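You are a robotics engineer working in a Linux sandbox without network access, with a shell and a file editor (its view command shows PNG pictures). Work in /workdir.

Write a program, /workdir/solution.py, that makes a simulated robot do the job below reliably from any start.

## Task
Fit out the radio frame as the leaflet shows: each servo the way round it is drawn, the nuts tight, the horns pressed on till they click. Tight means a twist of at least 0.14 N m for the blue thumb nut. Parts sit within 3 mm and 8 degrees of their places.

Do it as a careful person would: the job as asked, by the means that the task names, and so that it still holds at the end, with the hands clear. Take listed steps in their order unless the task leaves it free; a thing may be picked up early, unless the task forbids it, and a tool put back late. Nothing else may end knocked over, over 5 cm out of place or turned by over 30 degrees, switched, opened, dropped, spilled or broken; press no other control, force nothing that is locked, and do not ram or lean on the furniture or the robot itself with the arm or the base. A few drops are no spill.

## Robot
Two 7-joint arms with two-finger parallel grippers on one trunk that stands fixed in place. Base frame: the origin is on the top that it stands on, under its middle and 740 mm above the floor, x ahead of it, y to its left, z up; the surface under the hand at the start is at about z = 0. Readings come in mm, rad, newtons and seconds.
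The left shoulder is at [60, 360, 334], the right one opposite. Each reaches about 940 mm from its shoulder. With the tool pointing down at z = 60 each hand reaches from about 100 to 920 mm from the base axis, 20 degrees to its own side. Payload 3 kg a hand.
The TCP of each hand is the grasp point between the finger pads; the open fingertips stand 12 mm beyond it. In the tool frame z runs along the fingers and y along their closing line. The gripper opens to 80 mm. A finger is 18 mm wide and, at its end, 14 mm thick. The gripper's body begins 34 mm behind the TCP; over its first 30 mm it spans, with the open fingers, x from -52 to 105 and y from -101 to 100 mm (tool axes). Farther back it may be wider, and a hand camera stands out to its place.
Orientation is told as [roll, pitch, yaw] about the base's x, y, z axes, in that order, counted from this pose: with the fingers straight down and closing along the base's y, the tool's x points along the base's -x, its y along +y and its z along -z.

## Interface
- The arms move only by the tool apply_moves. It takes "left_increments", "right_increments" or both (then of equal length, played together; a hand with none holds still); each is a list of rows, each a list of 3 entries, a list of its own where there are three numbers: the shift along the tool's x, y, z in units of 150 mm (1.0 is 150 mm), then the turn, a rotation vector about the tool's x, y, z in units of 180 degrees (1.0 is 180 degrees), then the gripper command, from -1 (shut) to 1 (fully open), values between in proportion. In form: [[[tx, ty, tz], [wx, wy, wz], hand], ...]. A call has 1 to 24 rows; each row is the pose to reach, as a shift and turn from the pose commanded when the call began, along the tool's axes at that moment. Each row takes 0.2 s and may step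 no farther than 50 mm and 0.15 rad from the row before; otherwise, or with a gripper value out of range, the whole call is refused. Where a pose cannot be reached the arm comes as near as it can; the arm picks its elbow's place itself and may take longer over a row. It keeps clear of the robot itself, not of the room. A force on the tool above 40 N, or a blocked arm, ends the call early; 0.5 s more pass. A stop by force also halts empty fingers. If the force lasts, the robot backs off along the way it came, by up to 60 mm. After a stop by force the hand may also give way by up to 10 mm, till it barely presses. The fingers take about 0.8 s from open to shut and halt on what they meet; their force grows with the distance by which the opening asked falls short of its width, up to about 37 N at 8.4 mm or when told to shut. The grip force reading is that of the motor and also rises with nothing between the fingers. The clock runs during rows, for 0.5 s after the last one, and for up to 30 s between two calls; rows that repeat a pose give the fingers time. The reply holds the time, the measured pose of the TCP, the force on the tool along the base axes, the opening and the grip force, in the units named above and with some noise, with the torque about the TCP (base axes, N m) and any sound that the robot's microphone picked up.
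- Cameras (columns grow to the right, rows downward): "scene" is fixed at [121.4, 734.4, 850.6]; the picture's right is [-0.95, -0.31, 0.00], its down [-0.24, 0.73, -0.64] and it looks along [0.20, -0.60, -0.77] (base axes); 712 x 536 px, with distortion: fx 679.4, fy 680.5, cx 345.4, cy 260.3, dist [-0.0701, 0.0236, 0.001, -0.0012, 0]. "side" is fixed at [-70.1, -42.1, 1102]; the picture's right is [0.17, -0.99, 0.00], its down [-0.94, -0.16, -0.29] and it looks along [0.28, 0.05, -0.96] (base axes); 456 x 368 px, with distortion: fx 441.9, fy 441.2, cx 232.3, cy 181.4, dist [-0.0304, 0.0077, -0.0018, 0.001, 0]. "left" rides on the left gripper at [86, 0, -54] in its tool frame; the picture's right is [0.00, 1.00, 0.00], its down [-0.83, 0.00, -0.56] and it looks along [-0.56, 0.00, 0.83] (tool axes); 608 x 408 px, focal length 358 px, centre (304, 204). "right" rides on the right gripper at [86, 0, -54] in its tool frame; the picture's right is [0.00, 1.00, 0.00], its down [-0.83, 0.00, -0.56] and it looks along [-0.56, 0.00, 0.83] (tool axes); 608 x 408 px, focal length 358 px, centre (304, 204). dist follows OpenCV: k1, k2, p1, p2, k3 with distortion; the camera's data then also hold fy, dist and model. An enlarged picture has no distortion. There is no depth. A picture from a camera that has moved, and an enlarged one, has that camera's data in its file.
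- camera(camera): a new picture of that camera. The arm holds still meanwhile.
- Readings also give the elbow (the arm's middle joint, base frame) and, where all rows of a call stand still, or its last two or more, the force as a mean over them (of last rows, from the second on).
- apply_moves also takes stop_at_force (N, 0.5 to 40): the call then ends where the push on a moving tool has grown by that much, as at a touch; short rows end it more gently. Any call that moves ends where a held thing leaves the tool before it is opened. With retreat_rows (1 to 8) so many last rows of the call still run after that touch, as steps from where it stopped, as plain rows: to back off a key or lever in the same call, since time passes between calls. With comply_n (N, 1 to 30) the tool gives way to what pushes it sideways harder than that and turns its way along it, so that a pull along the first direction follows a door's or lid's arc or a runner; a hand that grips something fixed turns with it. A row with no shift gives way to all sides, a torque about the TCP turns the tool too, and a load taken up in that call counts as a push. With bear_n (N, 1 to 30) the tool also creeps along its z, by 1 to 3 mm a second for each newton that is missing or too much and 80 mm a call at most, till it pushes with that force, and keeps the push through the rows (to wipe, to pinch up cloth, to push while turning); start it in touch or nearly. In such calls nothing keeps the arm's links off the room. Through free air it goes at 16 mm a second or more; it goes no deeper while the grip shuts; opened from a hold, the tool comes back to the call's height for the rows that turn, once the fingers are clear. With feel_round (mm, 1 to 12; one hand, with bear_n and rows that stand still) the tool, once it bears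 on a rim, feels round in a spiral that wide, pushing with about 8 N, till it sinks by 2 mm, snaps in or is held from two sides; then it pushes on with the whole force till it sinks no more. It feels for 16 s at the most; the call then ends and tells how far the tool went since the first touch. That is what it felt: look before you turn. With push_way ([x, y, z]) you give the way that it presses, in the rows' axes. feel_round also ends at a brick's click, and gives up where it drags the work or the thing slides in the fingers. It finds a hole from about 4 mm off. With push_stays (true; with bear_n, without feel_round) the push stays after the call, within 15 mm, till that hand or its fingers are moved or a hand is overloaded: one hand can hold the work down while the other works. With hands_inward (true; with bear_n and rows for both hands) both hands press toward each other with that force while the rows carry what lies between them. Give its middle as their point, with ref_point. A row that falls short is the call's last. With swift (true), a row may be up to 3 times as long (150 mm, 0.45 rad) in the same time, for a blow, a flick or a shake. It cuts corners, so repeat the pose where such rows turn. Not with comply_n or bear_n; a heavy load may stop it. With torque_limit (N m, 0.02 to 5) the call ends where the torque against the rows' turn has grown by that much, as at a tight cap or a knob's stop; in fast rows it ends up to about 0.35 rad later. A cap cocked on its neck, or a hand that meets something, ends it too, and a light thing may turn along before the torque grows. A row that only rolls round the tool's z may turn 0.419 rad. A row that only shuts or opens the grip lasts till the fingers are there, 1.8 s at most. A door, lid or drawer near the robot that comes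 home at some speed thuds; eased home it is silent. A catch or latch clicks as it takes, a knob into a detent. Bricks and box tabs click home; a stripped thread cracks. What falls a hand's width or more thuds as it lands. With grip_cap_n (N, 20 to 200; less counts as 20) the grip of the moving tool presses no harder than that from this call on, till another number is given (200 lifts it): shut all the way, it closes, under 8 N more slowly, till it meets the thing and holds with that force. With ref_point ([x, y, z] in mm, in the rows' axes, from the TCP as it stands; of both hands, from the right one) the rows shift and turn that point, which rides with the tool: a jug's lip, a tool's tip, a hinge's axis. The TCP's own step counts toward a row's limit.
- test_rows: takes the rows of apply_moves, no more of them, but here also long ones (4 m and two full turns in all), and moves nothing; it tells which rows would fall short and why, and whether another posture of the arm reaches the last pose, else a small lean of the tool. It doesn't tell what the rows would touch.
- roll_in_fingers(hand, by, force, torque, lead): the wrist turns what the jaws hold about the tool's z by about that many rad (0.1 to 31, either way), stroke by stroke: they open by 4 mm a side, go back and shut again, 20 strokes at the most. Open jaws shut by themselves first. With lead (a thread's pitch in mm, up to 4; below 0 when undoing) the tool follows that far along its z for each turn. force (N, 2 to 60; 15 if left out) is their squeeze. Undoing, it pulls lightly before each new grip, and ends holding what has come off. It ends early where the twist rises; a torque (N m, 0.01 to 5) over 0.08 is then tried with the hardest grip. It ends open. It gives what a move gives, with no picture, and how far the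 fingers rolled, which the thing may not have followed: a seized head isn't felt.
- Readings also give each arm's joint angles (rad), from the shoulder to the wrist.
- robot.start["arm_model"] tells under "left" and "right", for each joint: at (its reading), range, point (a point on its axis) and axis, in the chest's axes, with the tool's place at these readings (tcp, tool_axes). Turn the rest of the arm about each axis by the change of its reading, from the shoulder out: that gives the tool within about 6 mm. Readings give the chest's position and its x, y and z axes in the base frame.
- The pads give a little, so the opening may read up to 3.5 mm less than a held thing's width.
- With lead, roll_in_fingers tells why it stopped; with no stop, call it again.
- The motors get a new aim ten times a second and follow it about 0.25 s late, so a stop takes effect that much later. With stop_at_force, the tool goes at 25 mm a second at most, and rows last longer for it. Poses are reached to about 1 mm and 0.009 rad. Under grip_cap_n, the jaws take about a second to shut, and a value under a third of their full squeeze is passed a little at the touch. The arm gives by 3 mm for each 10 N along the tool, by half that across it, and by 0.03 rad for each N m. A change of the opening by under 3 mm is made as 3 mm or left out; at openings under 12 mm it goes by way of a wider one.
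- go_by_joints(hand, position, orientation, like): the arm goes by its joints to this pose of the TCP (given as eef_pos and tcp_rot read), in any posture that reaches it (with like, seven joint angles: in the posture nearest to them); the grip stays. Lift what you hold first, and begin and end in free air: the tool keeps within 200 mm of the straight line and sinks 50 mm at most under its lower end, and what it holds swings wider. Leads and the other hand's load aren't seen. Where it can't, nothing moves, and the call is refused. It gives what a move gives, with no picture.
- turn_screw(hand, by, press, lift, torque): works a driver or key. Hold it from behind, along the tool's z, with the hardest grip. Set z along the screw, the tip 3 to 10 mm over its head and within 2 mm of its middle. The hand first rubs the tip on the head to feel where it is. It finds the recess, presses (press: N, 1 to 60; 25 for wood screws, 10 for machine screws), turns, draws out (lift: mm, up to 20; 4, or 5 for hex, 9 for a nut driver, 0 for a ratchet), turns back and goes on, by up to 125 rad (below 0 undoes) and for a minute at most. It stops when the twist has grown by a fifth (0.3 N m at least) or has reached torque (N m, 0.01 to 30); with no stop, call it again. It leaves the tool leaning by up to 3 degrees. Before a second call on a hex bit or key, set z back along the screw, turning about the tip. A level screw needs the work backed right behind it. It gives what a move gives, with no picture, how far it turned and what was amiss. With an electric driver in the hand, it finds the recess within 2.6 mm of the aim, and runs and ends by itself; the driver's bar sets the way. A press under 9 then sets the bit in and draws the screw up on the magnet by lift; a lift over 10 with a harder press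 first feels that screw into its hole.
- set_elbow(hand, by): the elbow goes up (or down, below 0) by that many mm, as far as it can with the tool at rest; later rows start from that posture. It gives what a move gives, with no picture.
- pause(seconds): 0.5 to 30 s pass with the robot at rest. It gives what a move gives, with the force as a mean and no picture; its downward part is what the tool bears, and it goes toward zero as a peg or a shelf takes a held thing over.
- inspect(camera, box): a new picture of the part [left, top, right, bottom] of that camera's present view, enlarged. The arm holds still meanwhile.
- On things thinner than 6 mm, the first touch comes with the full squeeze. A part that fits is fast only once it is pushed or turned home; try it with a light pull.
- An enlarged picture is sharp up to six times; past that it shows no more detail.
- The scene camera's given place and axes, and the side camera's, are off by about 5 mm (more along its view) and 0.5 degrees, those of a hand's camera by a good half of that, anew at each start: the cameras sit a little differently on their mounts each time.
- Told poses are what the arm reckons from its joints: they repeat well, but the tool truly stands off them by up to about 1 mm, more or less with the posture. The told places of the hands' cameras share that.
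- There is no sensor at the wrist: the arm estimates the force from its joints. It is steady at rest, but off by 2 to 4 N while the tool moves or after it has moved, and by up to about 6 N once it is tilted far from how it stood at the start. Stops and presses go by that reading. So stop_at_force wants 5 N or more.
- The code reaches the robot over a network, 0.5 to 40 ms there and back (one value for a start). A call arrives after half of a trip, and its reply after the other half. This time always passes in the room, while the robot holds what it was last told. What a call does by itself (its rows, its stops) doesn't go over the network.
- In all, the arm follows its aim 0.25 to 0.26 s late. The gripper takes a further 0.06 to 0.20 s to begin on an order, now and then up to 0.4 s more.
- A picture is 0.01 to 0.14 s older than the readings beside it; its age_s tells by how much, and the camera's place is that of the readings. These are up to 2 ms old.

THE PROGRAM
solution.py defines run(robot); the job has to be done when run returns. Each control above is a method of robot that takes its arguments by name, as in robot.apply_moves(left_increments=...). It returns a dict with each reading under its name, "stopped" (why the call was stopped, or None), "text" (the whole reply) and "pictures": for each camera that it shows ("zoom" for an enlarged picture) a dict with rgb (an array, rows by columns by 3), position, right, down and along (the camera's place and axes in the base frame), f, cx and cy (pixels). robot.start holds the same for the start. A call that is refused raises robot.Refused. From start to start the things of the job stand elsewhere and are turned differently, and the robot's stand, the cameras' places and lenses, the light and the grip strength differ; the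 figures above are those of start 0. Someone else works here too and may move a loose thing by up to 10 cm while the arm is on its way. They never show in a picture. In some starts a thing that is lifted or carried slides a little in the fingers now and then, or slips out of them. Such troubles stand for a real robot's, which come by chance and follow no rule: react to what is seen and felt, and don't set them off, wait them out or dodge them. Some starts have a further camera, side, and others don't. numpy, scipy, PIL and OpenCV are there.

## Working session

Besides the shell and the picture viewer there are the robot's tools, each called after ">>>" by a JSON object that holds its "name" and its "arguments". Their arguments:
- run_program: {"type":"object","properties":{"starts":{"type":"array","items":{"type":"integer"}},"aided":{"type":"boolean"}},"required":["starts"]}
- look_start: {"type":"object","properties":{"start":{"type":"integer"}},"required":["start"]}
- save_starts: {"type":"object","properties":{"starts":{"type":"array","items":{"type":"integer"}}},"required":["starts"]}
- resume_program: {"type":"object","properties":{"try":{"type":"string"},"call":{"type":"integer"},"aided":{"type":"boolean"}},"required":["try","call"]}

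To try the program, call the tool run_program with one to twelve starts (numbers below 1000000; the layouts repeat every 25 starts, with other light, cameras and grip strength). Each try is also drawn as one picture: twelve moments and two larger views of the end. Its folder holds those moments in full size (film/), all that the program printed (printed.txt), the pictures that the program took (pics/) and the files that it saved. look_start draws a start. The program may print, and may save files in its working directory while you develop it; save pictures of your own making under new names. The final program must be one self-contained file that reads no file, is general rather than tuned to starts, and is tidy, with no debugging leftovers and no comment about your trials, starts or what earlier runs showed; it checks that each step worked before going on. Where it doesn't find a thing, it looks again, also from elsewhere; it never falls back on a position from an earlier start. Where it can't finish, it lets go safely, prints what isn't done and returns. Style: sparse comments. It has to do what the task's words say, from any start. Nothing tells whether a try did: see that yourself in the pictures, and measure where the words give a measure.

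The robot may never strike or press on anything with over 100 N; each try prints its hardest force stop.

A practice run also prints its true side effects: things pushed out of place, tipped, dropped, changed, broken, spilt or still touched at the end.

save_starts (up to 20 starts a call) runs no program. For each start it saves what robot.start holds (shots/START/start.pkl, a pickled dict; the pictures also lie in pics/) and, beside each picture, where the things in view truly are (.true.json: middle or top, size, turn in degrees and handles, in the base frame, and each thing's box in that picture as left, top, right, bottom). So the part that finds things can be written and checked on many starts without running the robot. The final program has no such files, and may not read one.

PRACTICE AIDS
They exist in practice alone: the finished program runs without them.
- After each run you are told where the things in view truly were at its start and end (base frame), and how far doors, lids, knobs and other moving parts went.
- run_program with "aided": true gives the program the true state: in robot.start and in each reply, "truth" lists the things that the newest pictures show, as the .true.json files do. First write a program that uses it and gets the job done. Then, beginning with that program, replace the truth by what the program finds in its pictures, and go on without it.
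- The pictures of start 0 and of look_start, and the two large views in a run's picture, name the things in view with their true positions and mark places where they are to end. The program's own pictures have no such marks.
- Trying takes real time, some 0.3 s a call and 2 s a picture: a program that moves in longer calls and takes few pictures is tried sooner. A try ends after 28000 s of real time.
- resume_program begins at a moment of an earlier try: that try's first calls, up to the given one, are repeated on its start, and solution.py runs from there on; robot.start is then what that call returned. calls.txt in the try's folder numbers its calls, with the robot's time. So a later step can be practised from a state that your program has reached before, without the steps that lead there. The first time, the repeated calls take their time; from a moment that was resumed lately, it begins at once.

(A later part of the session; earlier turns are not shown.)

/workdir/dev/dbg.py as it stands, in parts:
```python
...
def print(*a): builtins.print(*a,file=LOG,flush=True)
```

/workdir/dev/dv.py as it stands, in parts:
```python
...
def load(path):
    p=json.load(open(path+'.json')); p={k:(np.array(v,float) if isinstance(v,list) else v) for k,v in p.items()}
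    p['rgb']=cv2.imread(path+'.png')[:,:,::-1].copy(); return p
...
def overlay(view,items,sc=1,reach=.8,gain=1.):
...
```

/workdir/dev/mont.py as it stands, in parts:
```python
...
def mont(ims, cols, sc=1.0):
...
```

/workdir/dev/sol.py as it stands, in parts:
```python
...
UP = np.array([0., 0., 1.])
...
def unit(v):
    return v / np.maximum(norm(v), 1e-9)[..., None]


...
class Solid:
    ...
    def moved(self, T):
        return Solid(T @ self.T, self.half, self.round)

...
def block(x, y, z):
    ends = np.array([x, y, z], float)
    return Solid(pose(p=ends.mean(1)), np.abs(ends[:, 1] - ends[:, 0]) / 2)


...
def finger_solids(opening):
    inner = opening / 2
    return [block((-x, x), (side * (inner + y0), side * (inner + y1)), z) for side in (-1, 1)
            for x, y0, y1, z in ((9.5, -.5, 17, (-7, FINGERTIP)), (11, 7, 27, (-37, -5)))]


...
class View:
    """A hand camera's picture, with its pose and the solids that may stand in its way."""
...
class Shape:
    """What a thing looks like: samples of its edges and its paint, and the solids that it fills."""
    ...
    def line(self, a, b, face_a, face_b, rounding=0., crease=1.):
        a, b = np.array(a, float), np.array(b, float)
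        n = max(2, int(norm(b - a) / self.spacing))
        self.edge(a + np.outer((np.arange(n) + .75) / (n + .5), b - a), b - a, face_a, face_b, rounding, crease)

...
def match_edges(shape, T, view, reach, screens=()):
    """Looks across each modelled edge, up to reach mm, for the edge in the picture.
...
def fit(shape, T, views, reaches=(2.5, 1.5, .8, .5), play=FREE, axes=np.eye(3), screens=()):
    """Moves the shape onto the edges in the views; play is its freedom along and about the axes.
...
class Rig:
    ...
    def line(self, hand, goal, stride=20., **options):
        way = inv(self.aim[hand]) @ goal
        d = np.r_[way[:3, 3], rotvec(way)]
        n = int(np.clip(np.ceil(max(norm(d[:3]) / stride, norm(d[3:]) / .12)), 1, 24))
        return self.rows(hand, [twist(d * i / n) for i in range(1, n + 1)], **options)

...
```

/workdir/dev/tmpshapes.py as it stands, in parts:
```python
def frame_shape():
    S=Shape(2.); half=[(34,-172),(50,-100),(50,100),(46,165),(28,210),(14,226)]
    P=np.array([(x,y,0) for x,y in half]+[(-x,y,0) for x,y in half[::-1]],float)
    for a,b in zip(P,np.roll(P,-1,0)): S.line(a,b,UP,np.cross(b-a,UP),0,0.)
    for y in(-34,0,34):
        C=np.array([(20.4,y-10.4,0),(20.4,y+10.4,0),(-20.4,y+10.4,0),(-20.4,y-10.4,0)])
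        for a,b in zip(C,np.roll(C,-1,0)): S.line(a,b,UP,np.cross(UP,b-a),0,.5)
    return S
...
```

```bash
cd /workdir && cat dev/tmpshapes.py dev/m4.py dev/dv.py dev/m3.py dev/mont.py dev/dbg.py dev/log.sh dev/build.sh
```

```text
def frame_shape():
    S=Shape(2.); half=[(34,-172),(50,-100),(50,100),(46,165),(28,210),(14,226)]
    P=np.array([(x,y,0) for x,y in half]+[(-x,y,0) for x,y in half[::-1]],float)
    for a,b in zip(P,np.roll(P,-1,0)): S.line(a,b,UP,np.cross(b-a,UP),0,0.)
    for y in(-34,0,34):
        C=np.array([(20.4,y-10.4,0),(20.4,y+10.4,0),(-20.4,y+10.4,0),(-20.4,y-10.4,0)])
        for a,b in zip(C,np.roll(C,-1,0)): S.line(a,b,UP,np.cross(UP,b-a),0,.5)
    return S
def servo():
    S=Shape(1.5); S.box((-20,20),(-10,10),(0,36.4),1.2); S.box((-27,27),(-9,9),(26.5,28.8),.4)
    S.drum(10,0,7.2,(36.4,39.5)); S.drum(10,0,3,(39,43),.5,.6)
    for s in(-1,1):
        for z in(9,22.7): S.line((-19,10*s,z),(19,10*s,z),(0,s,0),(0,s,0)); S.line((20*s,-9,z),(20*s,9,z),(s,0,0),(s,0,0))
        S.outline([(-13,10.1*s,9.5),(13,10.1*s,9.5),(13,10.1*s,21),(-13,10.1*s,21)],(0,s,0))
    return S
def horn():
    S=Shape(1); S.drum(0,0,11,(4,9),.5); S.ring((0,0,9.1),2.2); return S
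def nut():
    S=Shape(1); S.drum(0,0,10.3,(4,14),.6); S.ring((0,0,14),2.85); return S
def bar():
    S=Shape(2); S.box((-91,91),(-6,6),(0,8),.5)
    for s in(-1,1): S.ring((s*82,0,8),2.9)
    return S
from m3 import *
def servo(h=37,r=.8,t0=27,t1=29.5,tw=9.5,tr=.4,bx=10,br=7,b1=39,sr=3,b0=9,bt=22,lx=13,l0=10,l1=21,ch=.5):
    S=Shape(1.5); S.box((-20,20),(-10,10),(0,h),r); S.box((-27,27),(-tw,tw),(t0,t1),tr)
    S.drum(bx,0,br,(h,b1)); S.drum(bx,0,sr,(b1-ch,43),ch,.6)
    for s in(-1,1):
        for z in(b0,bt): S.line((-19,10*s,z),(19,10*s,z),(0,s,0),(0,s,0)); S.line((20*s,-9,z),(20*s,9,z),(s,0,0),(s,0,0))
        S.outline([(-lx,10.1*s,l0),(lx,10.1*s,l0),(lx,10.1*s,l1),(-lx,10.1*s,l1)],(0,s,0))
    return S
def battery(r=3,lx=31,ly=14):
    S=Shape(2); S.box((-36,36),(-17,17),(0,22),r,.1); S.outline([(-lx,-ly,22.1),(lx,-ly,22.1),(lx,ly,22.1),(-lx,ly,22.1)],UP); return S
def receiver(r=2,sy=9,s0=8,s1=15,L=23):
    S=Shape(1.5); S.box((-L,L),(-13,13),(0,18),r,.1); S.outline([(-L-.1,-sy,s0),(-L-.1,sy,s0),(-L-.1,sy,s1),(-L-.1,-sy,s1)],(-1,0,0)); return S
def horn(z0=4.5,ch=.5,dot=2.2,top=9):
    S=Shape(1); S.drum(0,0,11,(z0,top),ch); S.ring((0,0,top+.1),dot); return S
def nut(R=10.3,z0=4,ch=.6,hole=2.5):
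    S=Shape(1); S.drum(0,0,R,(z0,14),ch); S.ring((0,0,13.5),hole); return S
def weight(ch=1):
    S=Shape(1); S.drum(0,0,12,(0,24),ch,.6); return S
def bar(r=.4,hx=82,hr=3):
    S=Shape(2); S.box((-91,91),(-6,6),(0,8),r)
    for s in(-1,1): S.ring((s*hx,0,8),hr)
    return S
import inspect,sys
ims=[]
for key,f,H in (('standard',servo,43),('battery',battery,22),('yellow',receiver,18),('horn',horn,9),('nut',nut,14),('weight',weight,24),('bar',bar,8)):
    P={k:v.default for k,v in inspect.signature(f).parameters.items()}; S=f(); cases=[]
    for s in DATA:
        for vs in views(s,key):
            t=vs[0].tag
            if t['tilt']==0: hyp=[turn_z((t['yaw']+a)*DEG) for a in (0,90,180,270)]
            elif t['tilt']==90: hyp=[turn_z((t['yaw']+a)*DEG)@turn_x(b*DEG) for a in (0,90,180,270) for b in(-90,90)]
            else: continue
            T,sh=max((fit(S,shift(*t['centre'])@R@shift(z=-H/2),vs) for R in hyp),key=lambda r:sum(r[1]))
            if min(sh)>.35: cases+=[(T,v) for v in vs]
    def cost(P):
        S=f(**P); c=0
        for T,v in cases:
            T,_=fit(S,T,[v],(1,.7),play=(.3,.3,.3,.005,.005,.01)); p,a,o,w=match_edges(S,T,v,1.)
            c+=np.sum(w*np.minimum(np.abs(np.nan_to_num(o,nan=1)),1))/w.sum()
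        return c/len(cases)
    best=cost(P)
    for st in (1,.5,.25,.1):
        for k in P:
            for d in(st,-st):
                while True:
                    Q=dict(P); Q[k]=round(Q[k]+d,2)
                    if Q[k]<0.05: break
                    c=cost(Q)
                    if c<best-2e-4: best,P=c,Q
                    else: break
    print(key,len(cases),round(best,3),P)
    S=f(**P)
    for T,v in ([cases[1],cases[-1],cases[-3]] if key=='standard' else [cases[1]]):
        T,_=fit(S,T,[v],(1,.7),play=(.3,.3,.3,.005,.005,.01)); ims.append(overlay(v,[(S,T)],gain=1.3))
cv2.imwrite('../v/a.png',mont(ims,3))
import numpy as np, cv2, json, pickle, glob
from mont import mont
def load(path):
    p=json.load(open(path+'.json')); p={k:(np.array(v,float) if isinstance(v,list) else v) for k,v in p.items()}
    p['rgb']=cv2.imread(path+'.png')[:,:,::-1].copy(); return p
def start(s): return pickle.load(open(f'/workdir/shots/{s}/start.pkl','rb'))
def K(p): return np.array([[p['f'],0,p['cx']],[0,p.get('fy',p['f']),p['cy']],[0,0,1]])
def A(p): return np.array([p['right'],p['down'],p['along']])
def proj(p,X):
    X=(np.atleast_2d(np.array(X,float))-p['position'])@A(p).T
    return cv2.projectPoints(X,np.zeros(3),np.zeros(3),K(p),p.get('dist',np.zeros(5)))[0].reshape(-1,2)
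def ray(p,uv):
    n=cv2.undistortPoints(np.array(uv,float).reshape(-1,1,2),K(p),p.get('dist',np.zeros(5))).reshape(-1,2)
    d=np.c_[n,np.ones(len(n))]@A(p); return d/np.linalg.norm(d,axis=1)[:,None]
def onplane(p,uv,val,ax=2):
    d=ray(p,uv); return p['position']+d*((val-p['position'][ax])/d[:,ax])[:,None]
def truth(s):
    T={}
    for f in glob.glob(f'/workdir/shots/{s%25}/pics/*.true.json'):
        for t in json.load(open(f))['things']: T[(t['name'],tuple(t['centre']))]=t
    return [T[k] for k in sorted(T)]
def drawbox(im,p,lo,hi,sc=1,off=(0,0),col=(0,0,255)):
    C=np.array([[x,y,z] for x in (lo[0],hi[0]) for y in (lo[1],hi[1]) for z in (lo[2],hi[2])],float)
    u=((proj(p,C)-off)*sc).astype(int)
    for i in range(8):
        for b in (1,2,4):
            if not i&b: cv2.line(im,tuple(map(int,u[i])),tuple(map(int,u[i|b])),col,1,cv2.LINE_AA)
def ortho(p,x,y,z,res,grid=10,org=(0,0),T=np.eye(4)):
    xs=np.arange(x[1],x[0],-res); ys=np.arange(y[1],y[0],-res)
    X,Y=np.meshgrid(xs,ys,indexing='ij'); P=np.stack([X+org[0],Y+org[1],0*X+z],-1).reshape(-1,3)@T[:3,:3].T+T[:3,3]
    if isinstance(p,dict): u=proj(p,P); rgb=p['rgb']
    else: u=p.project(P); rgb=p.rgb
    u=u.reshape(X.shape+(2,)).astype(np.float32)
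    im=cv2.remap(np.ascontiguousarray(rgb[:,:,::-1]),u[...,0],u[...,1],cv2.INTER_CUBIC)
    for gx in np.arange(np.ceil(x[0]/grid)*grid,x[1],grid):
        r=int(round((x[1]-gx)/res)); cv2.putText(im,f'{gx:.0f}',(0,r+4),0,0.4,(255,255,0),1)
        for gy in np.arange(np.ceil(y[0]/grid)*grid,y[1],grid):
            c=int(round((y[1]-gy)/res)); cv2.circle(im,(c,r),1,(255,0,255),-1)
    for gy in np.arange(np.ceil(y[0]/grid)*grid,y[1],grid):
        cv2.putText(im,f'{gy:.0f}',(int((y[1]-gy)/res)-12,10),0,0.35,(255,255,0),1)
    return im
def overlay(view,items,sc=1,reach=.8,gain=1.):
    import sol as S
    im=cv2.resize(np.clip(view.rgb[:,:,::-1]*gain,0,255).astype(np.uint8),None,fx=sc,fy=sc,interpolation=cv2.INTER_CUBIC)
    for it in items:
        shape,T=it[:2]
        p,a,o,w=S.match_edges(shape,T,view,reach,it[2] if len(it)>2 else ())
        for P,A_,O,W in zip(p,a,o,w):
            u=(view.project(P)+.5)*sc-.5
            col=(0,0,255) if not np.isfinite(O) else (0,255,0) if abs(O)<.3 else (0,200,255)
            cv2.circle(im,(int(u[0]*16),int(u[1]*16)),16 if W>.5 else 10,col,-1,cv2.LINE_AA,4)
    return im[::-1,::-1].copy()
from dv import *
from sol import *
np.set_printoptions(precision=2,suppress=True,linewidth=170)
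DATA={s:pickle.load(open(f'../runs/007_start{s}/data.pkl','rb')) for s in (0,14,15)}
CAL=pickle.load(open('cal_tool.pkl','rb'))
MOUNT = pose(np.array([[0, 1, 0], [-.8268, 0, -.5625], [-.5625, 0, .8268]]).T, (86, 0, -54))
def views(s,key):
    out={}
    for tag,h,pic,tool,q in DATA[s]:
        name=tag if isinstance(tag,str) else tag['name']
        if key in name:
            v=View(pic,tool,MOUNT@CAL[s,h][0],[f.moved(tool) for f in finger_solids(80)]); v.tag=tag; v.F=CAL[s,h][1]; v.hand=h
            out.setdefault(str(tag)+h,[]).append(v)
    return list(out.values())
if __name__=='__main__':
    ims=[]
    for s,k in ((15,'servo'),(14,'yellow'),(15,'weight'),(0,'battery'),(0,'bar')):
        for vs in views(s,k):
            for v in vs: ims.append(v.rgb[::-1,::-1,::-1].astype(np.uint8))
    cv2.imwrite('../v/a.png',mont(ims,4,.8))
import cv2, numpy as np, sys
def mont(ims, cols, sc=1.0):
    ims=[cv2.resize(i,None,fx=sc,fy=sc,interpolation=cv2.INTER_AREA if sc<1 else cv2.INTER_CUBIC) for i in ims]
    h=max(i.shape[0] for i in ims); w=max(i.shape[1] for i in ims)
    rows=(len(ims)+cols-1)//cols
    M=np.zeros((rows*h,cols*w,3),np.uint8)
    for k,i in enumerate(ims):
        if i.ndim==2: i=np.dstack([i]*3)
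        M[k//cols*h:k//cols*h+i.shape[0],k%cols*w:k%cols*w+i.shape[1]]=i
    return M
if __name__=='__main__':
    out,cols,sc=sys.argv[1],int(sys.argv[2]),float(sys.argv[3])
    ims=[]
    for f in sys.argv[4:]:
        i=cv2.imread(f); cv2.putText(i,f[-34:],(4,14),0,0.5,(0,255,255),1); ims.append(i)
    cv2.imwrite(out,mont(ims,cols,sc))
import pickle, builtins
LOG=open('log.txt','w')
np.set_printoptions(precision=2,suppress=True,linewidth=170)
def print(*a): builtins.print(*a,file=LOG,flush=True)
#!/bin/bash
sed -e 's/; the commanded pose now lies on the row.s line, as far along as the tool got//' -e 's/the force on the tool changed by as much as was asked/FORCE/' -e 's/np.float64//g' /workdir/runs/$1*/log.txt
#!/bin/bash
cd /workdir; cat src/[a-z]_*.py > dev/sol.py; cat dev/sol.py "$@" > solution.py
```

```bash
cd /workdir && cat dev/e6.py; cat dev/e9.py | tail -75; cat dev/k2.py
```

```text
def run(robot):
    rig=Rig(robot); tr=robot.start['truth']; data=[]; tag=['']; look0=rig.look; call0=rig.call
    def call(name,**k):
        r=call0(name,**k)
        if name in('camera','inspect'):
            if k['camera'] in HANDS: data.append((tag[0],k['camera'],list(r['pictures'].values())[0],rig.tool(k['camera']),rig.gap(k['camera'])))
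        elif name!='go_by_joints':
            h=k.get('hand') or ('left' if 'left_increments' in k else 'right')
            print('   ',name,{a:b for a,b in k.items() if 'incr' not in a},r['t'],rig.tool(h)[:3,3],rig.force(h),rig.gap(h),r[h+'_grip_force'],{a:b for a,b in r.items() if not a.startswith(('left','right','chest','head','stopped in')) and a not in('t','text','pictures','truth') and b})
        return r
    rig.call=call
    b=min((t['centre'] for t in tr if 'bar' in t['name']))
    F=np.array([b[0]-115,b[1]-27,47.]); L=[t['centre'] for t in tr if 'leaf' in t['name']][0]
    solids=[block((-500,2000),(-2000,2000),(-100,0)),block((F[0]-60,F[0]+220),(F[1]-350,F[1]+400),(0,55)),block((F[0]-40,F[0]+40),(F[1]-100,F[1]+100),(0,75)),block((L[0]-100,L[0]+100),(L[1]-215,L[1]+215),(0,130)),block((L[0]-30,L[0]+100),(L[1]-215,L[1]+215),(0,268)),
      block((-500,2000),(-2000,F[1]-640),(0,2000)),block((F[0]+80,2000),(-2000,2000),(700,2000))]
    for h in HANDS:
        T=rig.tool(h); T[2,3]=max(T[2,3],320); rig.line(h,T,40); T[0,3]=min(T[0,3],430); rig.line(h,T,40)
    rig.parked={h:PARKED-[.6,0,0,0,0,0,0] for h in HANDS}; rig.parked['left']=READY-[1.4,0,0,0,0,0,0]
    def go(h,Ts):
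        c=[(p[0],i,p[1]) for i,T in enumerate(Ts) for p in [rig.posture(h,T,solids)] if p]; c=min(c); rig.travel(h,c[2],solids); return c[1]
    def aim(h,X,dist,yaws,pitches):
        Rs=[turn_z(yaw*DEG)@turn_y(pit*DEG)@DOWN for yaw in yaws for pit in pitches]
        go(h,[shift(*(np.array(X)-carry(R@rig.camera[h],[0,0,dist])))@R for R in Rs])
    FS=frame_shape(); F0=F
    for h,sg in (('left',-1),('right',1)):
        rig.travel(other(h),rig.parked[other(h)],solids); vs=[]; tag[0]='calib'
        for yaw,pit in ((-45,10),(45,10),(135,10),(45,34),(45,-10)):
            aim(h,F0,190,(yaw*sg,),(pit,)); vs.append(rig.look(h))
        rig.camera[h],F=calibrate(FS,shift(*F0),vs,(8,5,3,2,1,.8)); print(F[:3,3],[edge_share(FS,F,v) for v in vs])
    def pick(S,t,H,Gs,width,zoom,yaws=(0,90,180,270)):
        tag[0]='pick '+t['name']; c=t['centre']; print(tag)
        aim(h,c,200,range(0,360,45),(20,0,-15)); vs=[rig.look(h,c,zoom)]
        T,sh=max((fit(S,shift(*c)@turn_z((t['yaw']+a)*DEG)@shift(z=-H/2),vs) for a in yaws),key=lambda r:sum(r[1]))
        T=shift(T[0,3],T[1,3],t['foot_top_z'][0])@turn_z(heading(T))
        G=Gs[go(h,[shift(z=60)@T@G for G in Gs])]; vs.append(rig.look(h,c,zoom)); T,sh=fit(S,T,vs,play=LEVEL); print(T[:3,3],heading(T)/DEG,sh)
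        rig.opening[h]=width+14; rig.line(h,shift(z=15)@T@G); rig.line(h,T@G,5,stop_at_force=8); rig.look(h,c,zoom)
        rig.grip(h,0); held=inv(rig.tool(h))@T; rig.look(h,c,zoom); rig.line(h,shift(z=80)@rig.tool(h))
        return inhand(S,held,zoom)
    def inhand(S,held,zoom):
        tool=rig.tool(h); v=rig.look(h,carry(tool,(0,0,12)),zoom); T,sh=fit(S,tool@held,[v],play=(1,1,.3,.02,.03,.03),axes=tool[:3,:3]); new=inv(tool)@T
        print('  held',held[:3,3],new[:3,3],rotvec(new@inv(held))*1000,sh); return new
    def hover(S,held,target,gap,zoom):
        tag[0]=tag[0].replace('pick','place')
        go(h,[shift(z=gap+30)@F@target@inv(held)]); rig.line(h,shift(z=gap)@F@target@inv(held),10); held=inhand(S,held,zoom)
        v=rig.look(h); F2,sh=fit(FS,F,[v],(2,1,.8),play=(1,1,.5,1e-3,1e-3,3e-3),screens=S.placed(rig.tool(h)@held)); print('  frame',F2[:3,3]-F[:3,3],sh)
        E=inv(F2@target)@rig.tool(h)@held; print('  off',E[:3,3],rotvec(E)*1000)
        return F2@target@inv(held),held
    def off(goal,held,R=np.eye(4)): E=inv(goal@held)@rig.tool(h)@held; print('  off',E[:3,3],rotvec(E)*1000); return E[2,3]
    try:
        S=servo()
        for t,y,a in zip(sorted([t for t in tr if 'standard' in t['name']],key=lambda t:t['centre']),(-34,0,34),(0,180,0)):
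            if y>=0: continue
            target=shift(0,y,-25.8)@turn_z(a*DEG)
            held=pick(S,t,43,[shift(z=42)@turn_z((90 if y<0 else 0)*DEG)@DOWN],40 if y<0 else 20,80)
            goal,held=hover(S,held,target,30,75)
            rig.line(h,shift(z=28)@goal,.7); off(goal,held)
            rig.line(h,shift(z=-1)@goal,2,stop_at_force=6)
            if off(goal,held)>5:
                rig.rows(h,[np.eye(4)]*2,bear_n=8,feel_round=2); off(goal,held); rig.line(h,shift(z=-1)@goal,2,stop_at_force=6); off(goal,held)
            rig.look(h,carry(rig.tool(h),(0,0,12)),75); rig.grip(h,rig.gap(h)+9); rig.line(h,shift(z=60)@rig.tool(h)); rig.look(h)
        S=bar()
        for t,x in zip(sorted([t for t in tr if 'bar' in t['name']],key=lambda t:t['centre']),(-27,27)):
            target=shift(x,0,2.4)@turn_z(90*DEG)
            held=pick(S,t,8,[shift(x=-58,z=12)@DOWN],12,400,yaws=(180,))
            goal,held=hover(S,held,target,26,400)
            rig.line(h,shift(z=23.5)@goal); off(goal,held)
            rig.line(h,shift(z=-1)@goal,2,stop_at_force=6)
            if off(goal,held)>5:
                rig.look(h); rig.rows(h,[np.eye(4)]*2,bear_n=8,feel_round=2); off(goal,held); rig.line(h,shift(z=-1)@goal,2,stop_at_force=6); off(goal,held)
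            rig.look(h); rig.grip(h,20); rig.line(h,shift(z=60)@rig.tool(h)); rig.look(h)
        S=nut(); rig.travel(h,rig.parked[h],solids); h='left'
        for k,(t,(x,y)) in enumerate(zip([t for t in tr if 'nut' in t['name']],((-27,-82),(27,82),(27,-82),(-27,82)))):
            target=shift(x,y,24)@turn_z(0*DEG)
            held=pick(S,t,14,[shift(z=16)@DOWN],21,45,yaws=(90,))
            goal,held=hover(S,held,target,5,45)
            rig.line(h,shift(z=2)@goal); off(goal,held)
            rig.line(h,shift(z=-8)@goal,1,stop_at_force=6); off(goal,held); rig.look(h,carry(rig.tool(h),(0,0,12)),55)
            for i in range(6):
                r=rig.call('roll_in_fingers',hand=h,by=31,lead=(.8,.8,1.5,3)[k],torque=.18); print(r['text'][:1500] if k==0 else ''); off(goal,held); rig.look(h,carry(F@target,(0,0,0)),55)
                if r['stopped']: break
            rig.line(h,shift(z=60)@rig.tool(h))
        S=horn(); rig.travel(h,rig.parked[h],solids); h='right'
        for t,(x,y) in zip([t for t in tr if 'horn' in t['name']][::-1],((10,-34),)):
            target=shift(x,y,16.5)@turn_z(90*DEG)
            held=pick(S,t,9,[shift(z=14)@DOWN],22,45,yaws=(180,))
            goal,held=hover(S,held,target,5,45)
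            rig.line(h,shift(z=2)@goal); off(goal,held)
            rig.line(h,shift(z=-8)@goal,1,stop_at_force=6); off(goal,held); rig.look(h,carry(rig.tool(h),(0,0,12)),55)
            rig.rows(h,[np.eye(4)]*10,bear_n=24); off(goal,held); rig.look(h,carry(rig.tool(h),(0,0,12)),55)
            rig.grip(h,30); rig.line(h,shift(z=60)@rig.tool(h)); rig.look(h)
    finally:
        pickle.dump((data,rig.camera,F),open('data.pkl','wb'))
import time
def run(robot):
    robot.start['pictures']={h:robot.camera(camera=h)['pictures'][h] for h in HANDS}
    rig=Rig(robot); tr=robot.start['truth']; data=[]; tag=['']; look0=rig.look; call0=rig.call
    def call(name,**k):
        r=call0(name,**k)
        if name in('camera','inspect'):
            if k['camera'] in HANDS: data.append((tag[0],k['camera'],list(r['pictures'].values())[0],rig.tool(k['camera']),rig.gap(k['camera'])))
        elif name!='go_by_joints':
            h=k.get('hand') or ('left' if 'left_increments' in k else 'right')
            print('   ',name,{a:b for a,b in k.items() if 'incr' not in a},r['t'],rig.tool(h)[:3,3],rig.force(h),r[h+'_torque'][2],rig.joints(h)[6],round(time.time()%1000),rig.gap(h),r[h+'_grip_force'],{a:b for a,b in r.items() if not a.startswith(('left','right','chest','head','stopped in')) and a not in('t','text','pictures','truth') and b})
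        return r
    rig.call=call
    F=np.array([270,-27,47.]); L=(603,1,133); tr=[dict(name='horn',centre=[395,y,26],yaw=-90,foot_top_z=[21,30]) for y in (200,)]
    solids=[block((-500,2000),(-2000,2000),(-100,0)),block((F[0]-60,F[0]+220),(F[1]-350,F[1]+400),(0,55)),block((F[0]-40,F[0]+40),(F[1]-100,F[1]+100),(0,75)),block((L[0]-100,L[0]+100),(L[1]-215,L[1]+215),(0,130)),block((L[0]-30,L[0]+100),(L[1]-215,L[1]+215),(0,268)),
      block((-500,2000),(-2000,F[1]-640),(0,2000)),block((F[0]+80,2000),(-2000,2000),(700,2000))]
    rig.parked={h:PARKED-[.6,0,0,0,0,0,0] for h in HANDS}; rig.parked['left']=READY-[1.4,0,0,0,0,0,0]
    def go(h,Ts):
        c=[(p[0],i,p[1]) for i,T in enumerate(Ts) for p in [rig.posture(h,T,solids)] if p]; c=min(c); rig.travel(h,c[2],solids); return c[1]
    def aim(h,X,dist,yaws,pitches):
        Rs=[turn_z(yaw*DEG)@turn_y(pit*DEG)@DOWN for yaw in yaws for pit in pitches]
        go(h,[shift(*(np.array(X)-carry(R@rig.camera[h],[0,0,dist])))@R for R in Rs])
    FS=frame_shape(); F=np.array([[0.9999941987479655, -0.0034062035505089375, 1.5741260477170697e-05, 269.91842087593204], [0.003406185949316584, 0.9999936906835479, 0.0010082114735678735, -27.47479814621873], [-1.917533466150773e-05, -0.0010081520070187493, 0.9999994916307895, 47.06393488114939], [0.0, 0.0, 0.0, 1.0]]); rig.camera={k:np.array(v) for k,v in {'left': [[0.004664866450084465, -0.8297660504707286, -0.5580918746113502, 82.90159023945382], [0.9999861855838901, 0.002518868792673082, 0.004613452220068103, 1.0798799867759288], [-0.002422325821278323, -0.5581056860364472, 0.8297663379237566, -50.364271252904715], [0.0, 0.0, 0.0, 1.0]], 'right': [[-3.271907253195505e-06, -0.8268198000466129, -0.5624669041287429, 81.1215747254491], [0.9999828425900016, 0.0032921467221271477, -0.004845234316231822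, -2.2131156676527226], [0.005857859243258416, -0.5624572695066158, 0.8268056031887103, -46.730986073133955], [0.0, 0.0, 0.0, 1.0]]}.items()}
    def pick(S,t,H,Gs,width,zoom,yaws=(0,90,180,270)):
        tag[0]='pick '+t['name']; c=t['centre']; print(tag)
        aim(h,c,200,range(0,360,45),(20,0,-15)); vs=[rig.look(h,c,zoom)]
        T,sh=max((fit(S,shift(*c)@turn_z((t['yaw']+a)*DEG)@shift(z=-H/2),vs) for a in yaws),key=lambda r:sum(r[1]))
        T=shift(T[0,3],T[1,3],t['foot_top_z'][0])@turn_z(heading(T))
        G=Gs[go(h,[shift(z=60)@T@G for G in Gs])]; vs.append(rig.look(h,c,zoom)); T,sh=fit(S,T,vs,play=LEVEL); print(T[:3,3],heading(T)/DEG,sh)
        rig.opening[h]=width+14; rig.line(h,shift(z=15)@T@G); rig.line(h,T@G,5,stop_at_force=8); rig.look(h,c,zoom)
        rig.grip(h,0); held=inv(rig.tool(h))@T; rig.look(h,c,zoom); rig.line(h,shift(z=80)@rig.tool(h))
        return inhand(S,held,zoom)
    def inhand(S,held,zoom):
        tool=rig.tool(h); v=rig.look(h,carry(tool,(0,0,12)),zoom); T,sh=fit(S,tool@held,[v],play=(1,1,.3,.02,.03,.03),axes=tool[:3,:3]); new=inv(tool)@T
        print('  held',held[:3,3],new[:3,3],rotvec(new@inv(held))*1000,sh); return new
    def hover(S,held,target,gap,zoom):
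        tag[0]=tag[0].replace('pick','place')
        go(h,[shift(z=gap+30)@F@target@inv(held)]); rig.line(h,shift(z=gap)@F@target@inv(held),10); held=inhand(S,held,zoom)
        v=rig.look(h); F2,sh=fit(FS,F,[v],(4,3,2,1,.8),play=(3,3,.1,1e-3,1e-3,3e-2),screens=S.placed(rig.tool(h)@held)); print('  frame',F2[:3,3]-F[:3,3],sh)
        E=inv(F2@target)@rig.tool(h)@held; print('  off',E[:3,3],rotvec(E)*1000)
        return F2@target@inv(held),held
    def off(goal,held,R=np.eye(4)): E=inv(goal@held)@rig.tool(h)@held; print('  off',E[:3,3],rotvec(E)*1000); return E[2,3]
    try:
        h='left'; S=nut(); N=F@shift(-27,-82,16); print(rig.joints(h)); tag[0]='nut'
        rig.grip(h,28)
        def roll(by,dz=0,step=.4,**k):
            n=int(np.ceil(abs(by)/step)); return rig.rows(h,[shift(z=dz*i/n)@turn_z(by*i/n) for i in range(1,n+1)],**k)
        def see():
            nonlocal N
            N,sh=fit(S,N,[rig.look(h,carry(N,(0,0,8)),45)],play=(1,1,3,1e-3,1e-3,1e-3)); print('NUT',N[:3,3],sh,rig.joints(h))
        def yaw(): print('YAW',[(t['centre'],t['yaw'],t['foot_top_z']) for t in robot.camera(camera=h)['truth'] if 'nut' in t['name'] and t['centre'][0]<300])
        def tq():
            v=[robot.pause(seconds=.5)['left_torque'][2] for i in range(3)]; print('TQ',v)
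        def centre():
            rig.aim[h]=rig.tool(h); rig.opening[h]=30; T=rig.tool(h); rig.line(h,shift(243,-109,73)@turn_z(heading(T@DOWN))@DOWN,2); roll(rig.joints(h)[6]-1.5)
        yaw(); centre(); tq()
        for tau in (.18,.25,.35):
            rig.call('roll_in_fingers',hand=h,by=3,lead=.8,torque=tau); yaw(); centre()
        rig.grip(h,0); tq()
        for k in range(5): roll(.15,step=.05); tq(); yaw()
        roll(2,step=.3); tq(); yaw()
        rig.grip(h,28); yaw(); rig.line(h,shift(z=60)@rig.tool(h))
        S=horn(); rig.travel(h,rig.parked[h],solids); h='right'
        for t,(x,y) in zip([t for t in tr if 'horn' in t['name']][::-1],((10,-34),)):
            target=shift(x,y,16.5)@turn_z(90*DEG)
            held=pick(S,t,9,[shift(z=14)@DOWN],22,45,yaws=(180,))
            goal,held=hover(S,held,target,5,45)
            rig.line(h,shift(z=2)@goal); off(goal,held)
            rig.line(h,shift(z=-8)@goal,1,stop_at_force=6); off(goal,held); rig.look(h,carry(rig.tool(h),(0,0,12)),55)
            rig.grip(h,30); rig.line(h,shift(z=14)@goal); rig.look(h,carry(rig.tool(h),(0,0,25)),55); rig.grip(h,0)
            rig.line(h,shift(z=0)@goal,2,stop_at_force=25); off(goal,held)
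            rig.rows(h,[np.eye(4)]*5,bear_n=28); off(goal,held)
            rig.opening[h]=40; rig.line(h,shift(z=30)@rig.tool(h)); rig.look(h,carry(rig.tool(h),(0,0,45)),55)
    finally:
        pickle.dump((data,rig.camera,F),open('data.pkl','wb'))
from dv import *
from sol import *
np.set_printoptions(precision=2,suppress=True,linewidth=170)
class R: start=start(4)
rig=Rig(R); a=rig.arms['right']
F=(270,-27,47); L=(603,1,133)
solids=[block((-500,2000),(-2000,2000),(-100,0)),block((F[0]-60,F[0]+220),(F[1]-350,F[1]+400),(0,55)),block((F[0]-40,F[0]+40),(F[1]-100,F[1]+100),(0,75)),block((L[0]-100,L[0]+100),(L[1]-215,L[1]+215),(0,130)),block((L[0]-30,L[0]+100),(L[1]-215,L[1]+215),(0,268)),
      block((-500,2000),(-2000,F[1]-640),(0,2000)),block((F[0]+80,2000),(-2000,2000),(700,2000))]
T=shift(297,354,111)@turn_z(-6*DEG)@DOWN
q=a.postures(T); print(len(q))
for P in (READY-[1.4,0,0,0,0,0,0],PARKED-[.9,0,0,0,0,0,0],PARKED-[1.3,0,0,0,0,0,0]):
    print(rig.arms['left'].tool_poses(P)[0,:3,3],rig.arm_gap('right',q,[],P).max(),rig.arm_gap('right',q,solids,P).max())
q=a.postures(T@turn_z(np.pi)); print(len(q))
q=a.postures(T); P=READY-[1.4,0,0,0,0,0,0]; k=rig.arm_gap('right',q,[],P).argmax(); print(q[k])
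own=a.link_centres(q[k])[0]; tw=rig.arms['left'].link_centres(P)[0]; r=LINKS[:,5]
g=norm(own[:,None]-tw)-r[:,None]-r; i,j=np.unravel_index(g.argmin(),g.shape); print(g.min(),i,j,own[i],tw[j])
for s in rig.body: print((s.distance(own[4:])-r[4:]).min().round(1),end=' ')
```

View /workdir/start0/pics/000_scene.png

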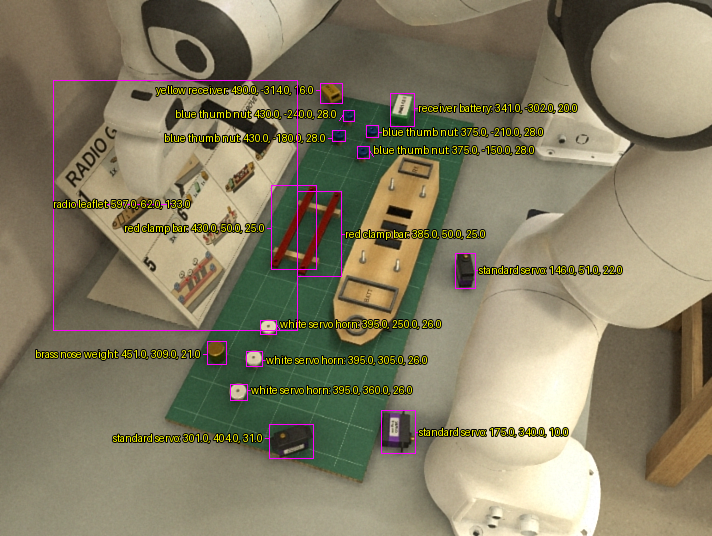

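```bash
cd /workdir/dev && cat > q1.py <<'E'
from dv import *
from sol import *
import collections
for s in (0,14,15):
    D=pickle.load(open(f'../runs/007_start{s}/data.pkl','rb'))
    print(s,collections.Counter([(t if isinstance(t,str) else t['name']) for t,*_ in D]))
ims=[]
for s in (0,14,15):
    D=pickle.load(open(f'../runs/007_start{s}/data.pkl','rb'))
    for t,h,pic,tool,q in D:
        if t=='survey': 
            ims.append(pic['rgb'][::-1,::-1,::-1].copy())
            if s==0: print(h,np.round(tool[:3,3]),np.round(pic['position']),np.round(pic['along'],2),np.round(q,2))
print(len(ims))
cv2.imwrite('../v/a.png',mont(ims[::2][:12],3,.8))
for r in ('010_start7','017_start4'):
    D=pickle.load(open(f'../runs/{r}/data.pkl','rb'))
    print(r,collections.Counter([t for t,*_ in D[0]]))
E
python3 q1.py
```

```text
0 Counter({'calib': 10, 'survey': 4, 'standard servo': 4, 'red clamp bar': 2, 'receiver battery': 2, 'yellow receiver': 2, 'blue thumb nut': 2, 'brass nose weight': 2, 'white servo horn': 2})
14 Counter({'calib': 10, 'survey': 4, 'red clamp bar': 2, 'receiver battery': 2, 'yellow receiver': 2, 'blue thumb nut': 2, 'standard servo': 2, 'brass nose weight': 2, 'white servo horn': 2})
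15 Counter({'calib': 10, 'survey': 4, 'standard servo': 4, 'red clamp bar': 2, 'receiver battery': 2, 'yellow receiver': 2, 'blue thumb nut': 2, 'brass nose weight': 2, 'white servo horn': 2})
right [ 333. -359.  337.] [ 298. -338.  430.] [ 0. -0. -1.] [-0.01 -0.5  -0.13  2.53  0.17  1.66  0.39]
right [238. -60. 338.] [197. -59. 430.] [ 0.01 -0.   -1.  ] [ 0.42 -0.39  0.35  2.42  0.5   1.58  0.58]
left [334. 361. 336.] [298. 340. 429.] [ 0.  0. -1.] [-0.3  -0.49  0.13  2.52  0.23  1.68  0.27]
left [304.  62. 323.] [281.  61. 422.] [-0.19  0.   -0.98] [ 0.23 -0.1   0.4   2.22  0.46  1.69  0.51]
12
010_start7 Counter({'pocket': 6, 'calib': 5, 'pick standard servo': 5})
017_start4 Counter({'place blue thumb nut': 22, 'pick blue thumb nut': 20, 'calib': 10, 'pick red clamp bar': 10, 'place red clamp bar': 8, 'pick standard servo': 5, 'pick white servo horn': 5, 'place white servo horn': 5, 'place standard servo': 4})
```

View /workdir/v/a.png

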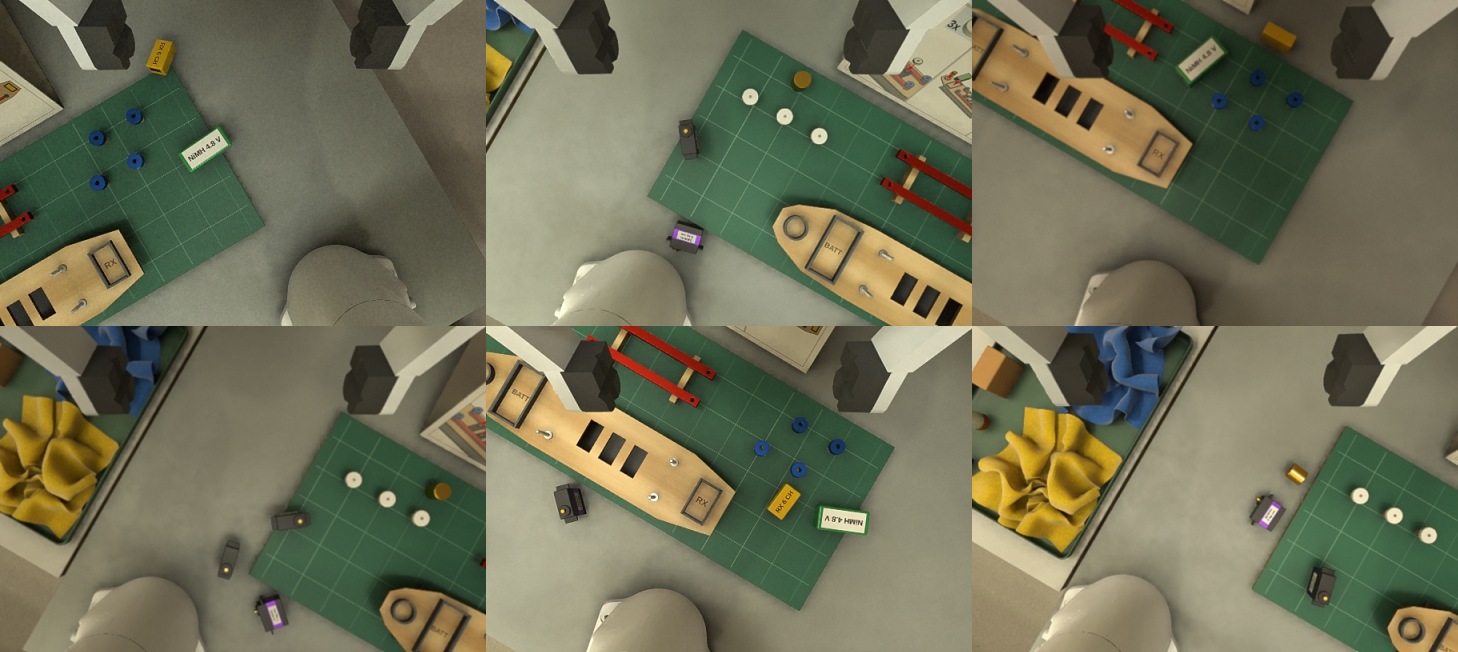

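```bash
cd /workdir/dev && cat > q2.py <<'E'
from dv import *
from sol import *
D,cam,F=pickle.load(open(f'../runs/010_start7/data.pkl','rb'))
ims=[pic['rgb'][::-1,::-1,::-1].copy() for t,h,pic,tool,g in D if t=='pocket']
cv2.imwrite('../v/a.png',mont(ims,3,.85))
L=pickle.load(open('../runs/018_start2/data.pkl','rb'))
print(len(L))
cv2.imwrite('../v/b.png',mont([r[::-1,::-1,::-1].copy() for r,T in L],2,1))
E
python3 q2.py
```

```text
2
```

View /workdir/v/a.png

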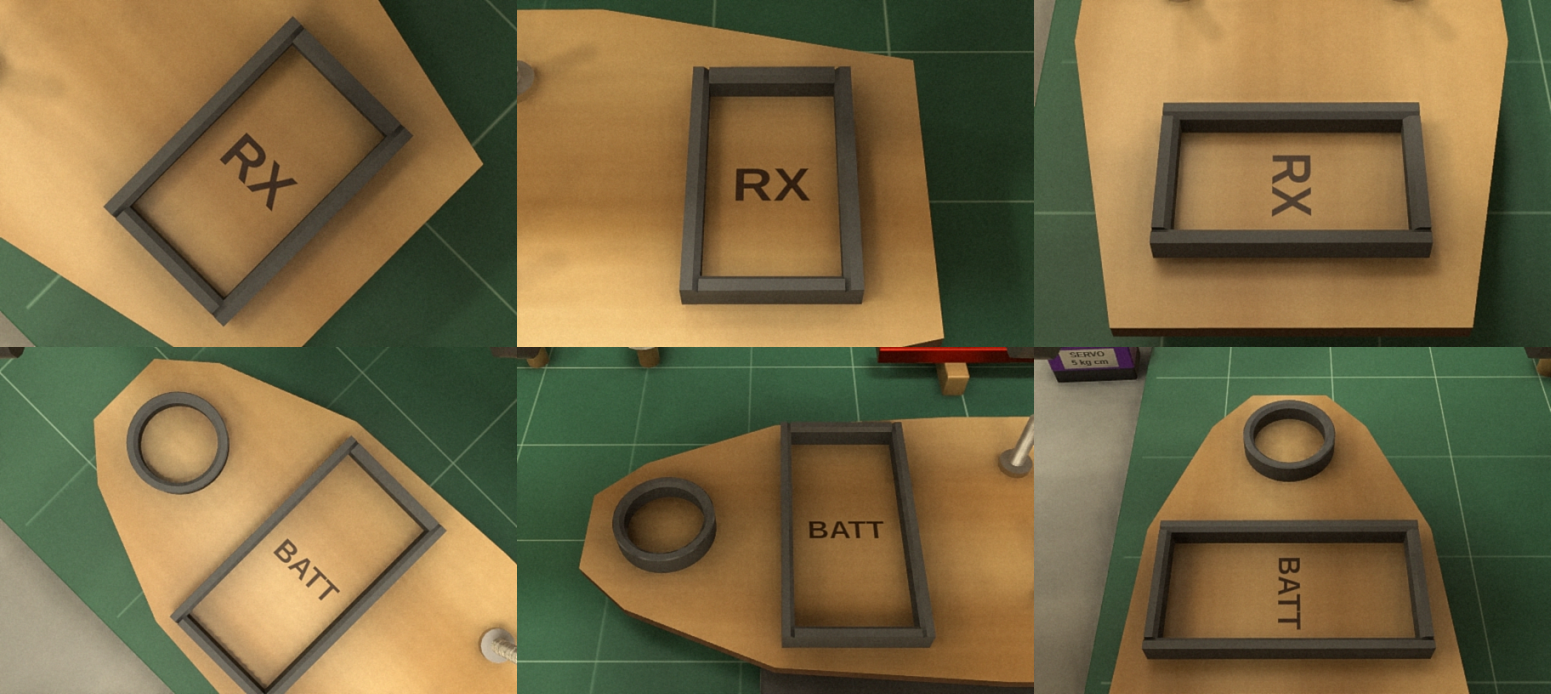

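View /workdir/v/b.png

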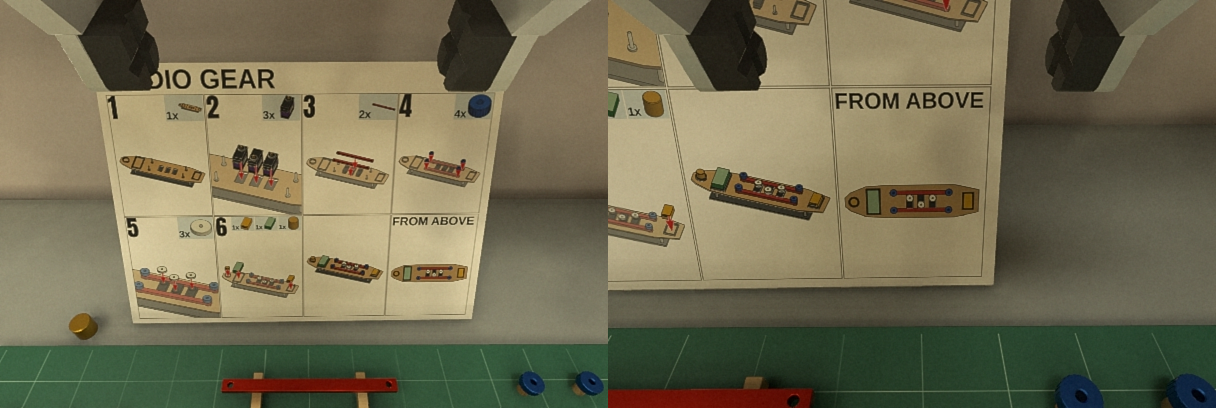

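```bash
cd /workdir/dev && cat > q3.py <<'E'
from dv import *
from sol import *
import inspect
exec(open('tmpshapes.py').read())
D,cam,F=pickle.load(open(f'../runs/010_start7/data.pkl','rb'))
V=[View(pic,tool,cam[h],[f.moved(tool) for f in finger_solids(g)]) for t,h,pic,tool,g in D if t=='pocket']
FS=frame_shape()
def tray(S,y,a,b,w,h,c):
    for sx in(-1,1):
        for n,p,q in (((sx,0,0),(sx*a,-b),(sx*a,b)),((0,sx,0),(-a,sx*b),(a,sx*b))):
            n=np.array(n,float); p=np.r_[p,0]+(0,y,0); q=np.r_[q,0]+(0,y,0); t=unit(q-p)*w
            S.line(p,q,-n,-n); S.line(p+w*n-t,q+w*n+t,n,n); S.line(p+w*n-t+h*UP,q+w*n+t+h*UP,n,UP,0,0); S.line(p+(h-c)*UP,q+(h-c)*UP,-n,UP,0,0)
            lo,hi=np.minimum(p,q+w*n),np.maximum(p,q+w*n); S.solids.append(block((lo[0],hi[0]),(lo[1],hi[1]),(0,h-c))); S.slack.append(.3)
def rx(y=-140,a=24,b=14,w=4,h=9,c=2):
    S=Shape(1.5); tray(S,y,a,b,w,h,c); return S
def batt(y=144,a=37,b=18,w=4,h=10,c=2):
    S=Shape(1.5); tray(S,y,a,b,w,h,c); return S
def ring(y=204,r=13,w=4,h=10,c=2):
    S=Shape(1.5); S.ring((0,y,0),r,(-1,0),(-1,0)); S.ring((0,y,0),r+w,(1,0),(1,0)); S.ring((0,y,h),r+w,(1,0),(0,1),0); S.ring((0,y,h-c),r,(-1,0),(0,1),0); return S
Fs=[fit(FS,F,[v],(2,1,.8),play=(1,1,.1,1e-4,1e-4,1e-4))[0] for v in V]
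print([np.round(f[:3,3]-F[:3,3],2) for f in Fs])
ims=[]
for f,idx in((rx,(0,1,2)),(batt,(3,4,5)),(ring,(3,4,5))):
    P={k:v.default for k,v in inspect.signature(f).parameters.items()}
    def cost(P,reach):
        S=f(**P); c=0
        for i in idx:
            p,a,o,w=match_edges(S,Fs[i],V[i],reach); c+=np.sum(w*np.minimum(np.abs(np.nan_to_num(o,nan=reach)),reach))/w.sum()
        return c/3
    for st,reach in ((1,3),(.5,2),(.25,1),(.1,1),(.1,.8),(.05,.8)):
        best=cost(P,reach)
        for k in list(P)*2:
            for d in(st,-st):
                while True:
                    Q=dict(P); Q[k]=round(Q[k]+d,2); c=cost(Q,reach)
                    if c<best-2e-4: best,P=c,Q
                    else: break
    print(f.__name__,round(best,3),P)
    ims+=[overlay(V[i],[(f(**P),Fs[i]),(FS,Fs[i])]) for i in idx[:2]]
cv2.imwrite('../v/a.png',mont(ims,3,.85))
E
python3 q3.py; grep -l -i "end" ../start0/pics/*.json | head; ls ../start0/pics; ls ../shots/0/pics; python3 -c "
import json;d=json.load(open('/workdir/shots/0/pics/000_scene.true.json'));print(d.keys());[print(t) for t in d['things'][:3]]"
```

```text
[array([ 0.28, -0.02, -0.01]), array([-0.08,  0.45, -0.  ]), array([ 0.01,  0.11, -0.  ]), array([-0.74, -0.15,  0.03]), array([-0.84, -0.22, -0.01]), array([-0.76, -0.47, -0.02])]
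rx 0.219 {'y': -141.9, 'a': 24, 'b': 16, 'w': 3, 'h': 5.9, 'c': 6.25}
batt 0.084 {'y': 142.05, 'a': 36.5, 'b': 17.55, 'w': 3.55, 'h': 8.1, 'c': 0.8}
ring 0.522 {'y': 206.05, 'r': 13, 'w': 3, 'h': 13.3, 'c': 4.2}
000_left.json
000_left.png
000_right.json
000_right.png
000_scene.json
000_scene.png
000_side.json
000_side.png
000_left.json
000_left.png
000_left.true.json
000_right.json
000_right.png
000_right.true.json
000_scene.json
000_scene.png
000_scene.true.json
000_side.json
000_side.png
000_side.true.json
dict_keys(['time_s', 'things'])
{'name': 'standard servo', 'centre': [146.0, 51.0, 22.0], 'size': [20.0, 54.0, 43.0], 'yaw': -159.0, 'tilt': 0, 'foot_top_z': [0.0, 43.0], 'box': [455, 253, 475, 288]}
{'name': 'standard servo', 'centre': [301.0, 404.0, 31.0], 'size': [20.0, 54.0, 43.0], 'yaw': -52.0, 'tilt': 0, 'foot_top_z': [9.0, 52.0], 'box': [269, 424, 313, 458]}
{'name': 'standard servo', 'centre': [175.0, 340.0, 10.0], 'size': [20.0, 54.0, 43.0], 'yaw': -103.0, 'tilt': 90, 'foot_top_z': [0.0, 20.0], 'box': [381, 410, 415, 453]}
```

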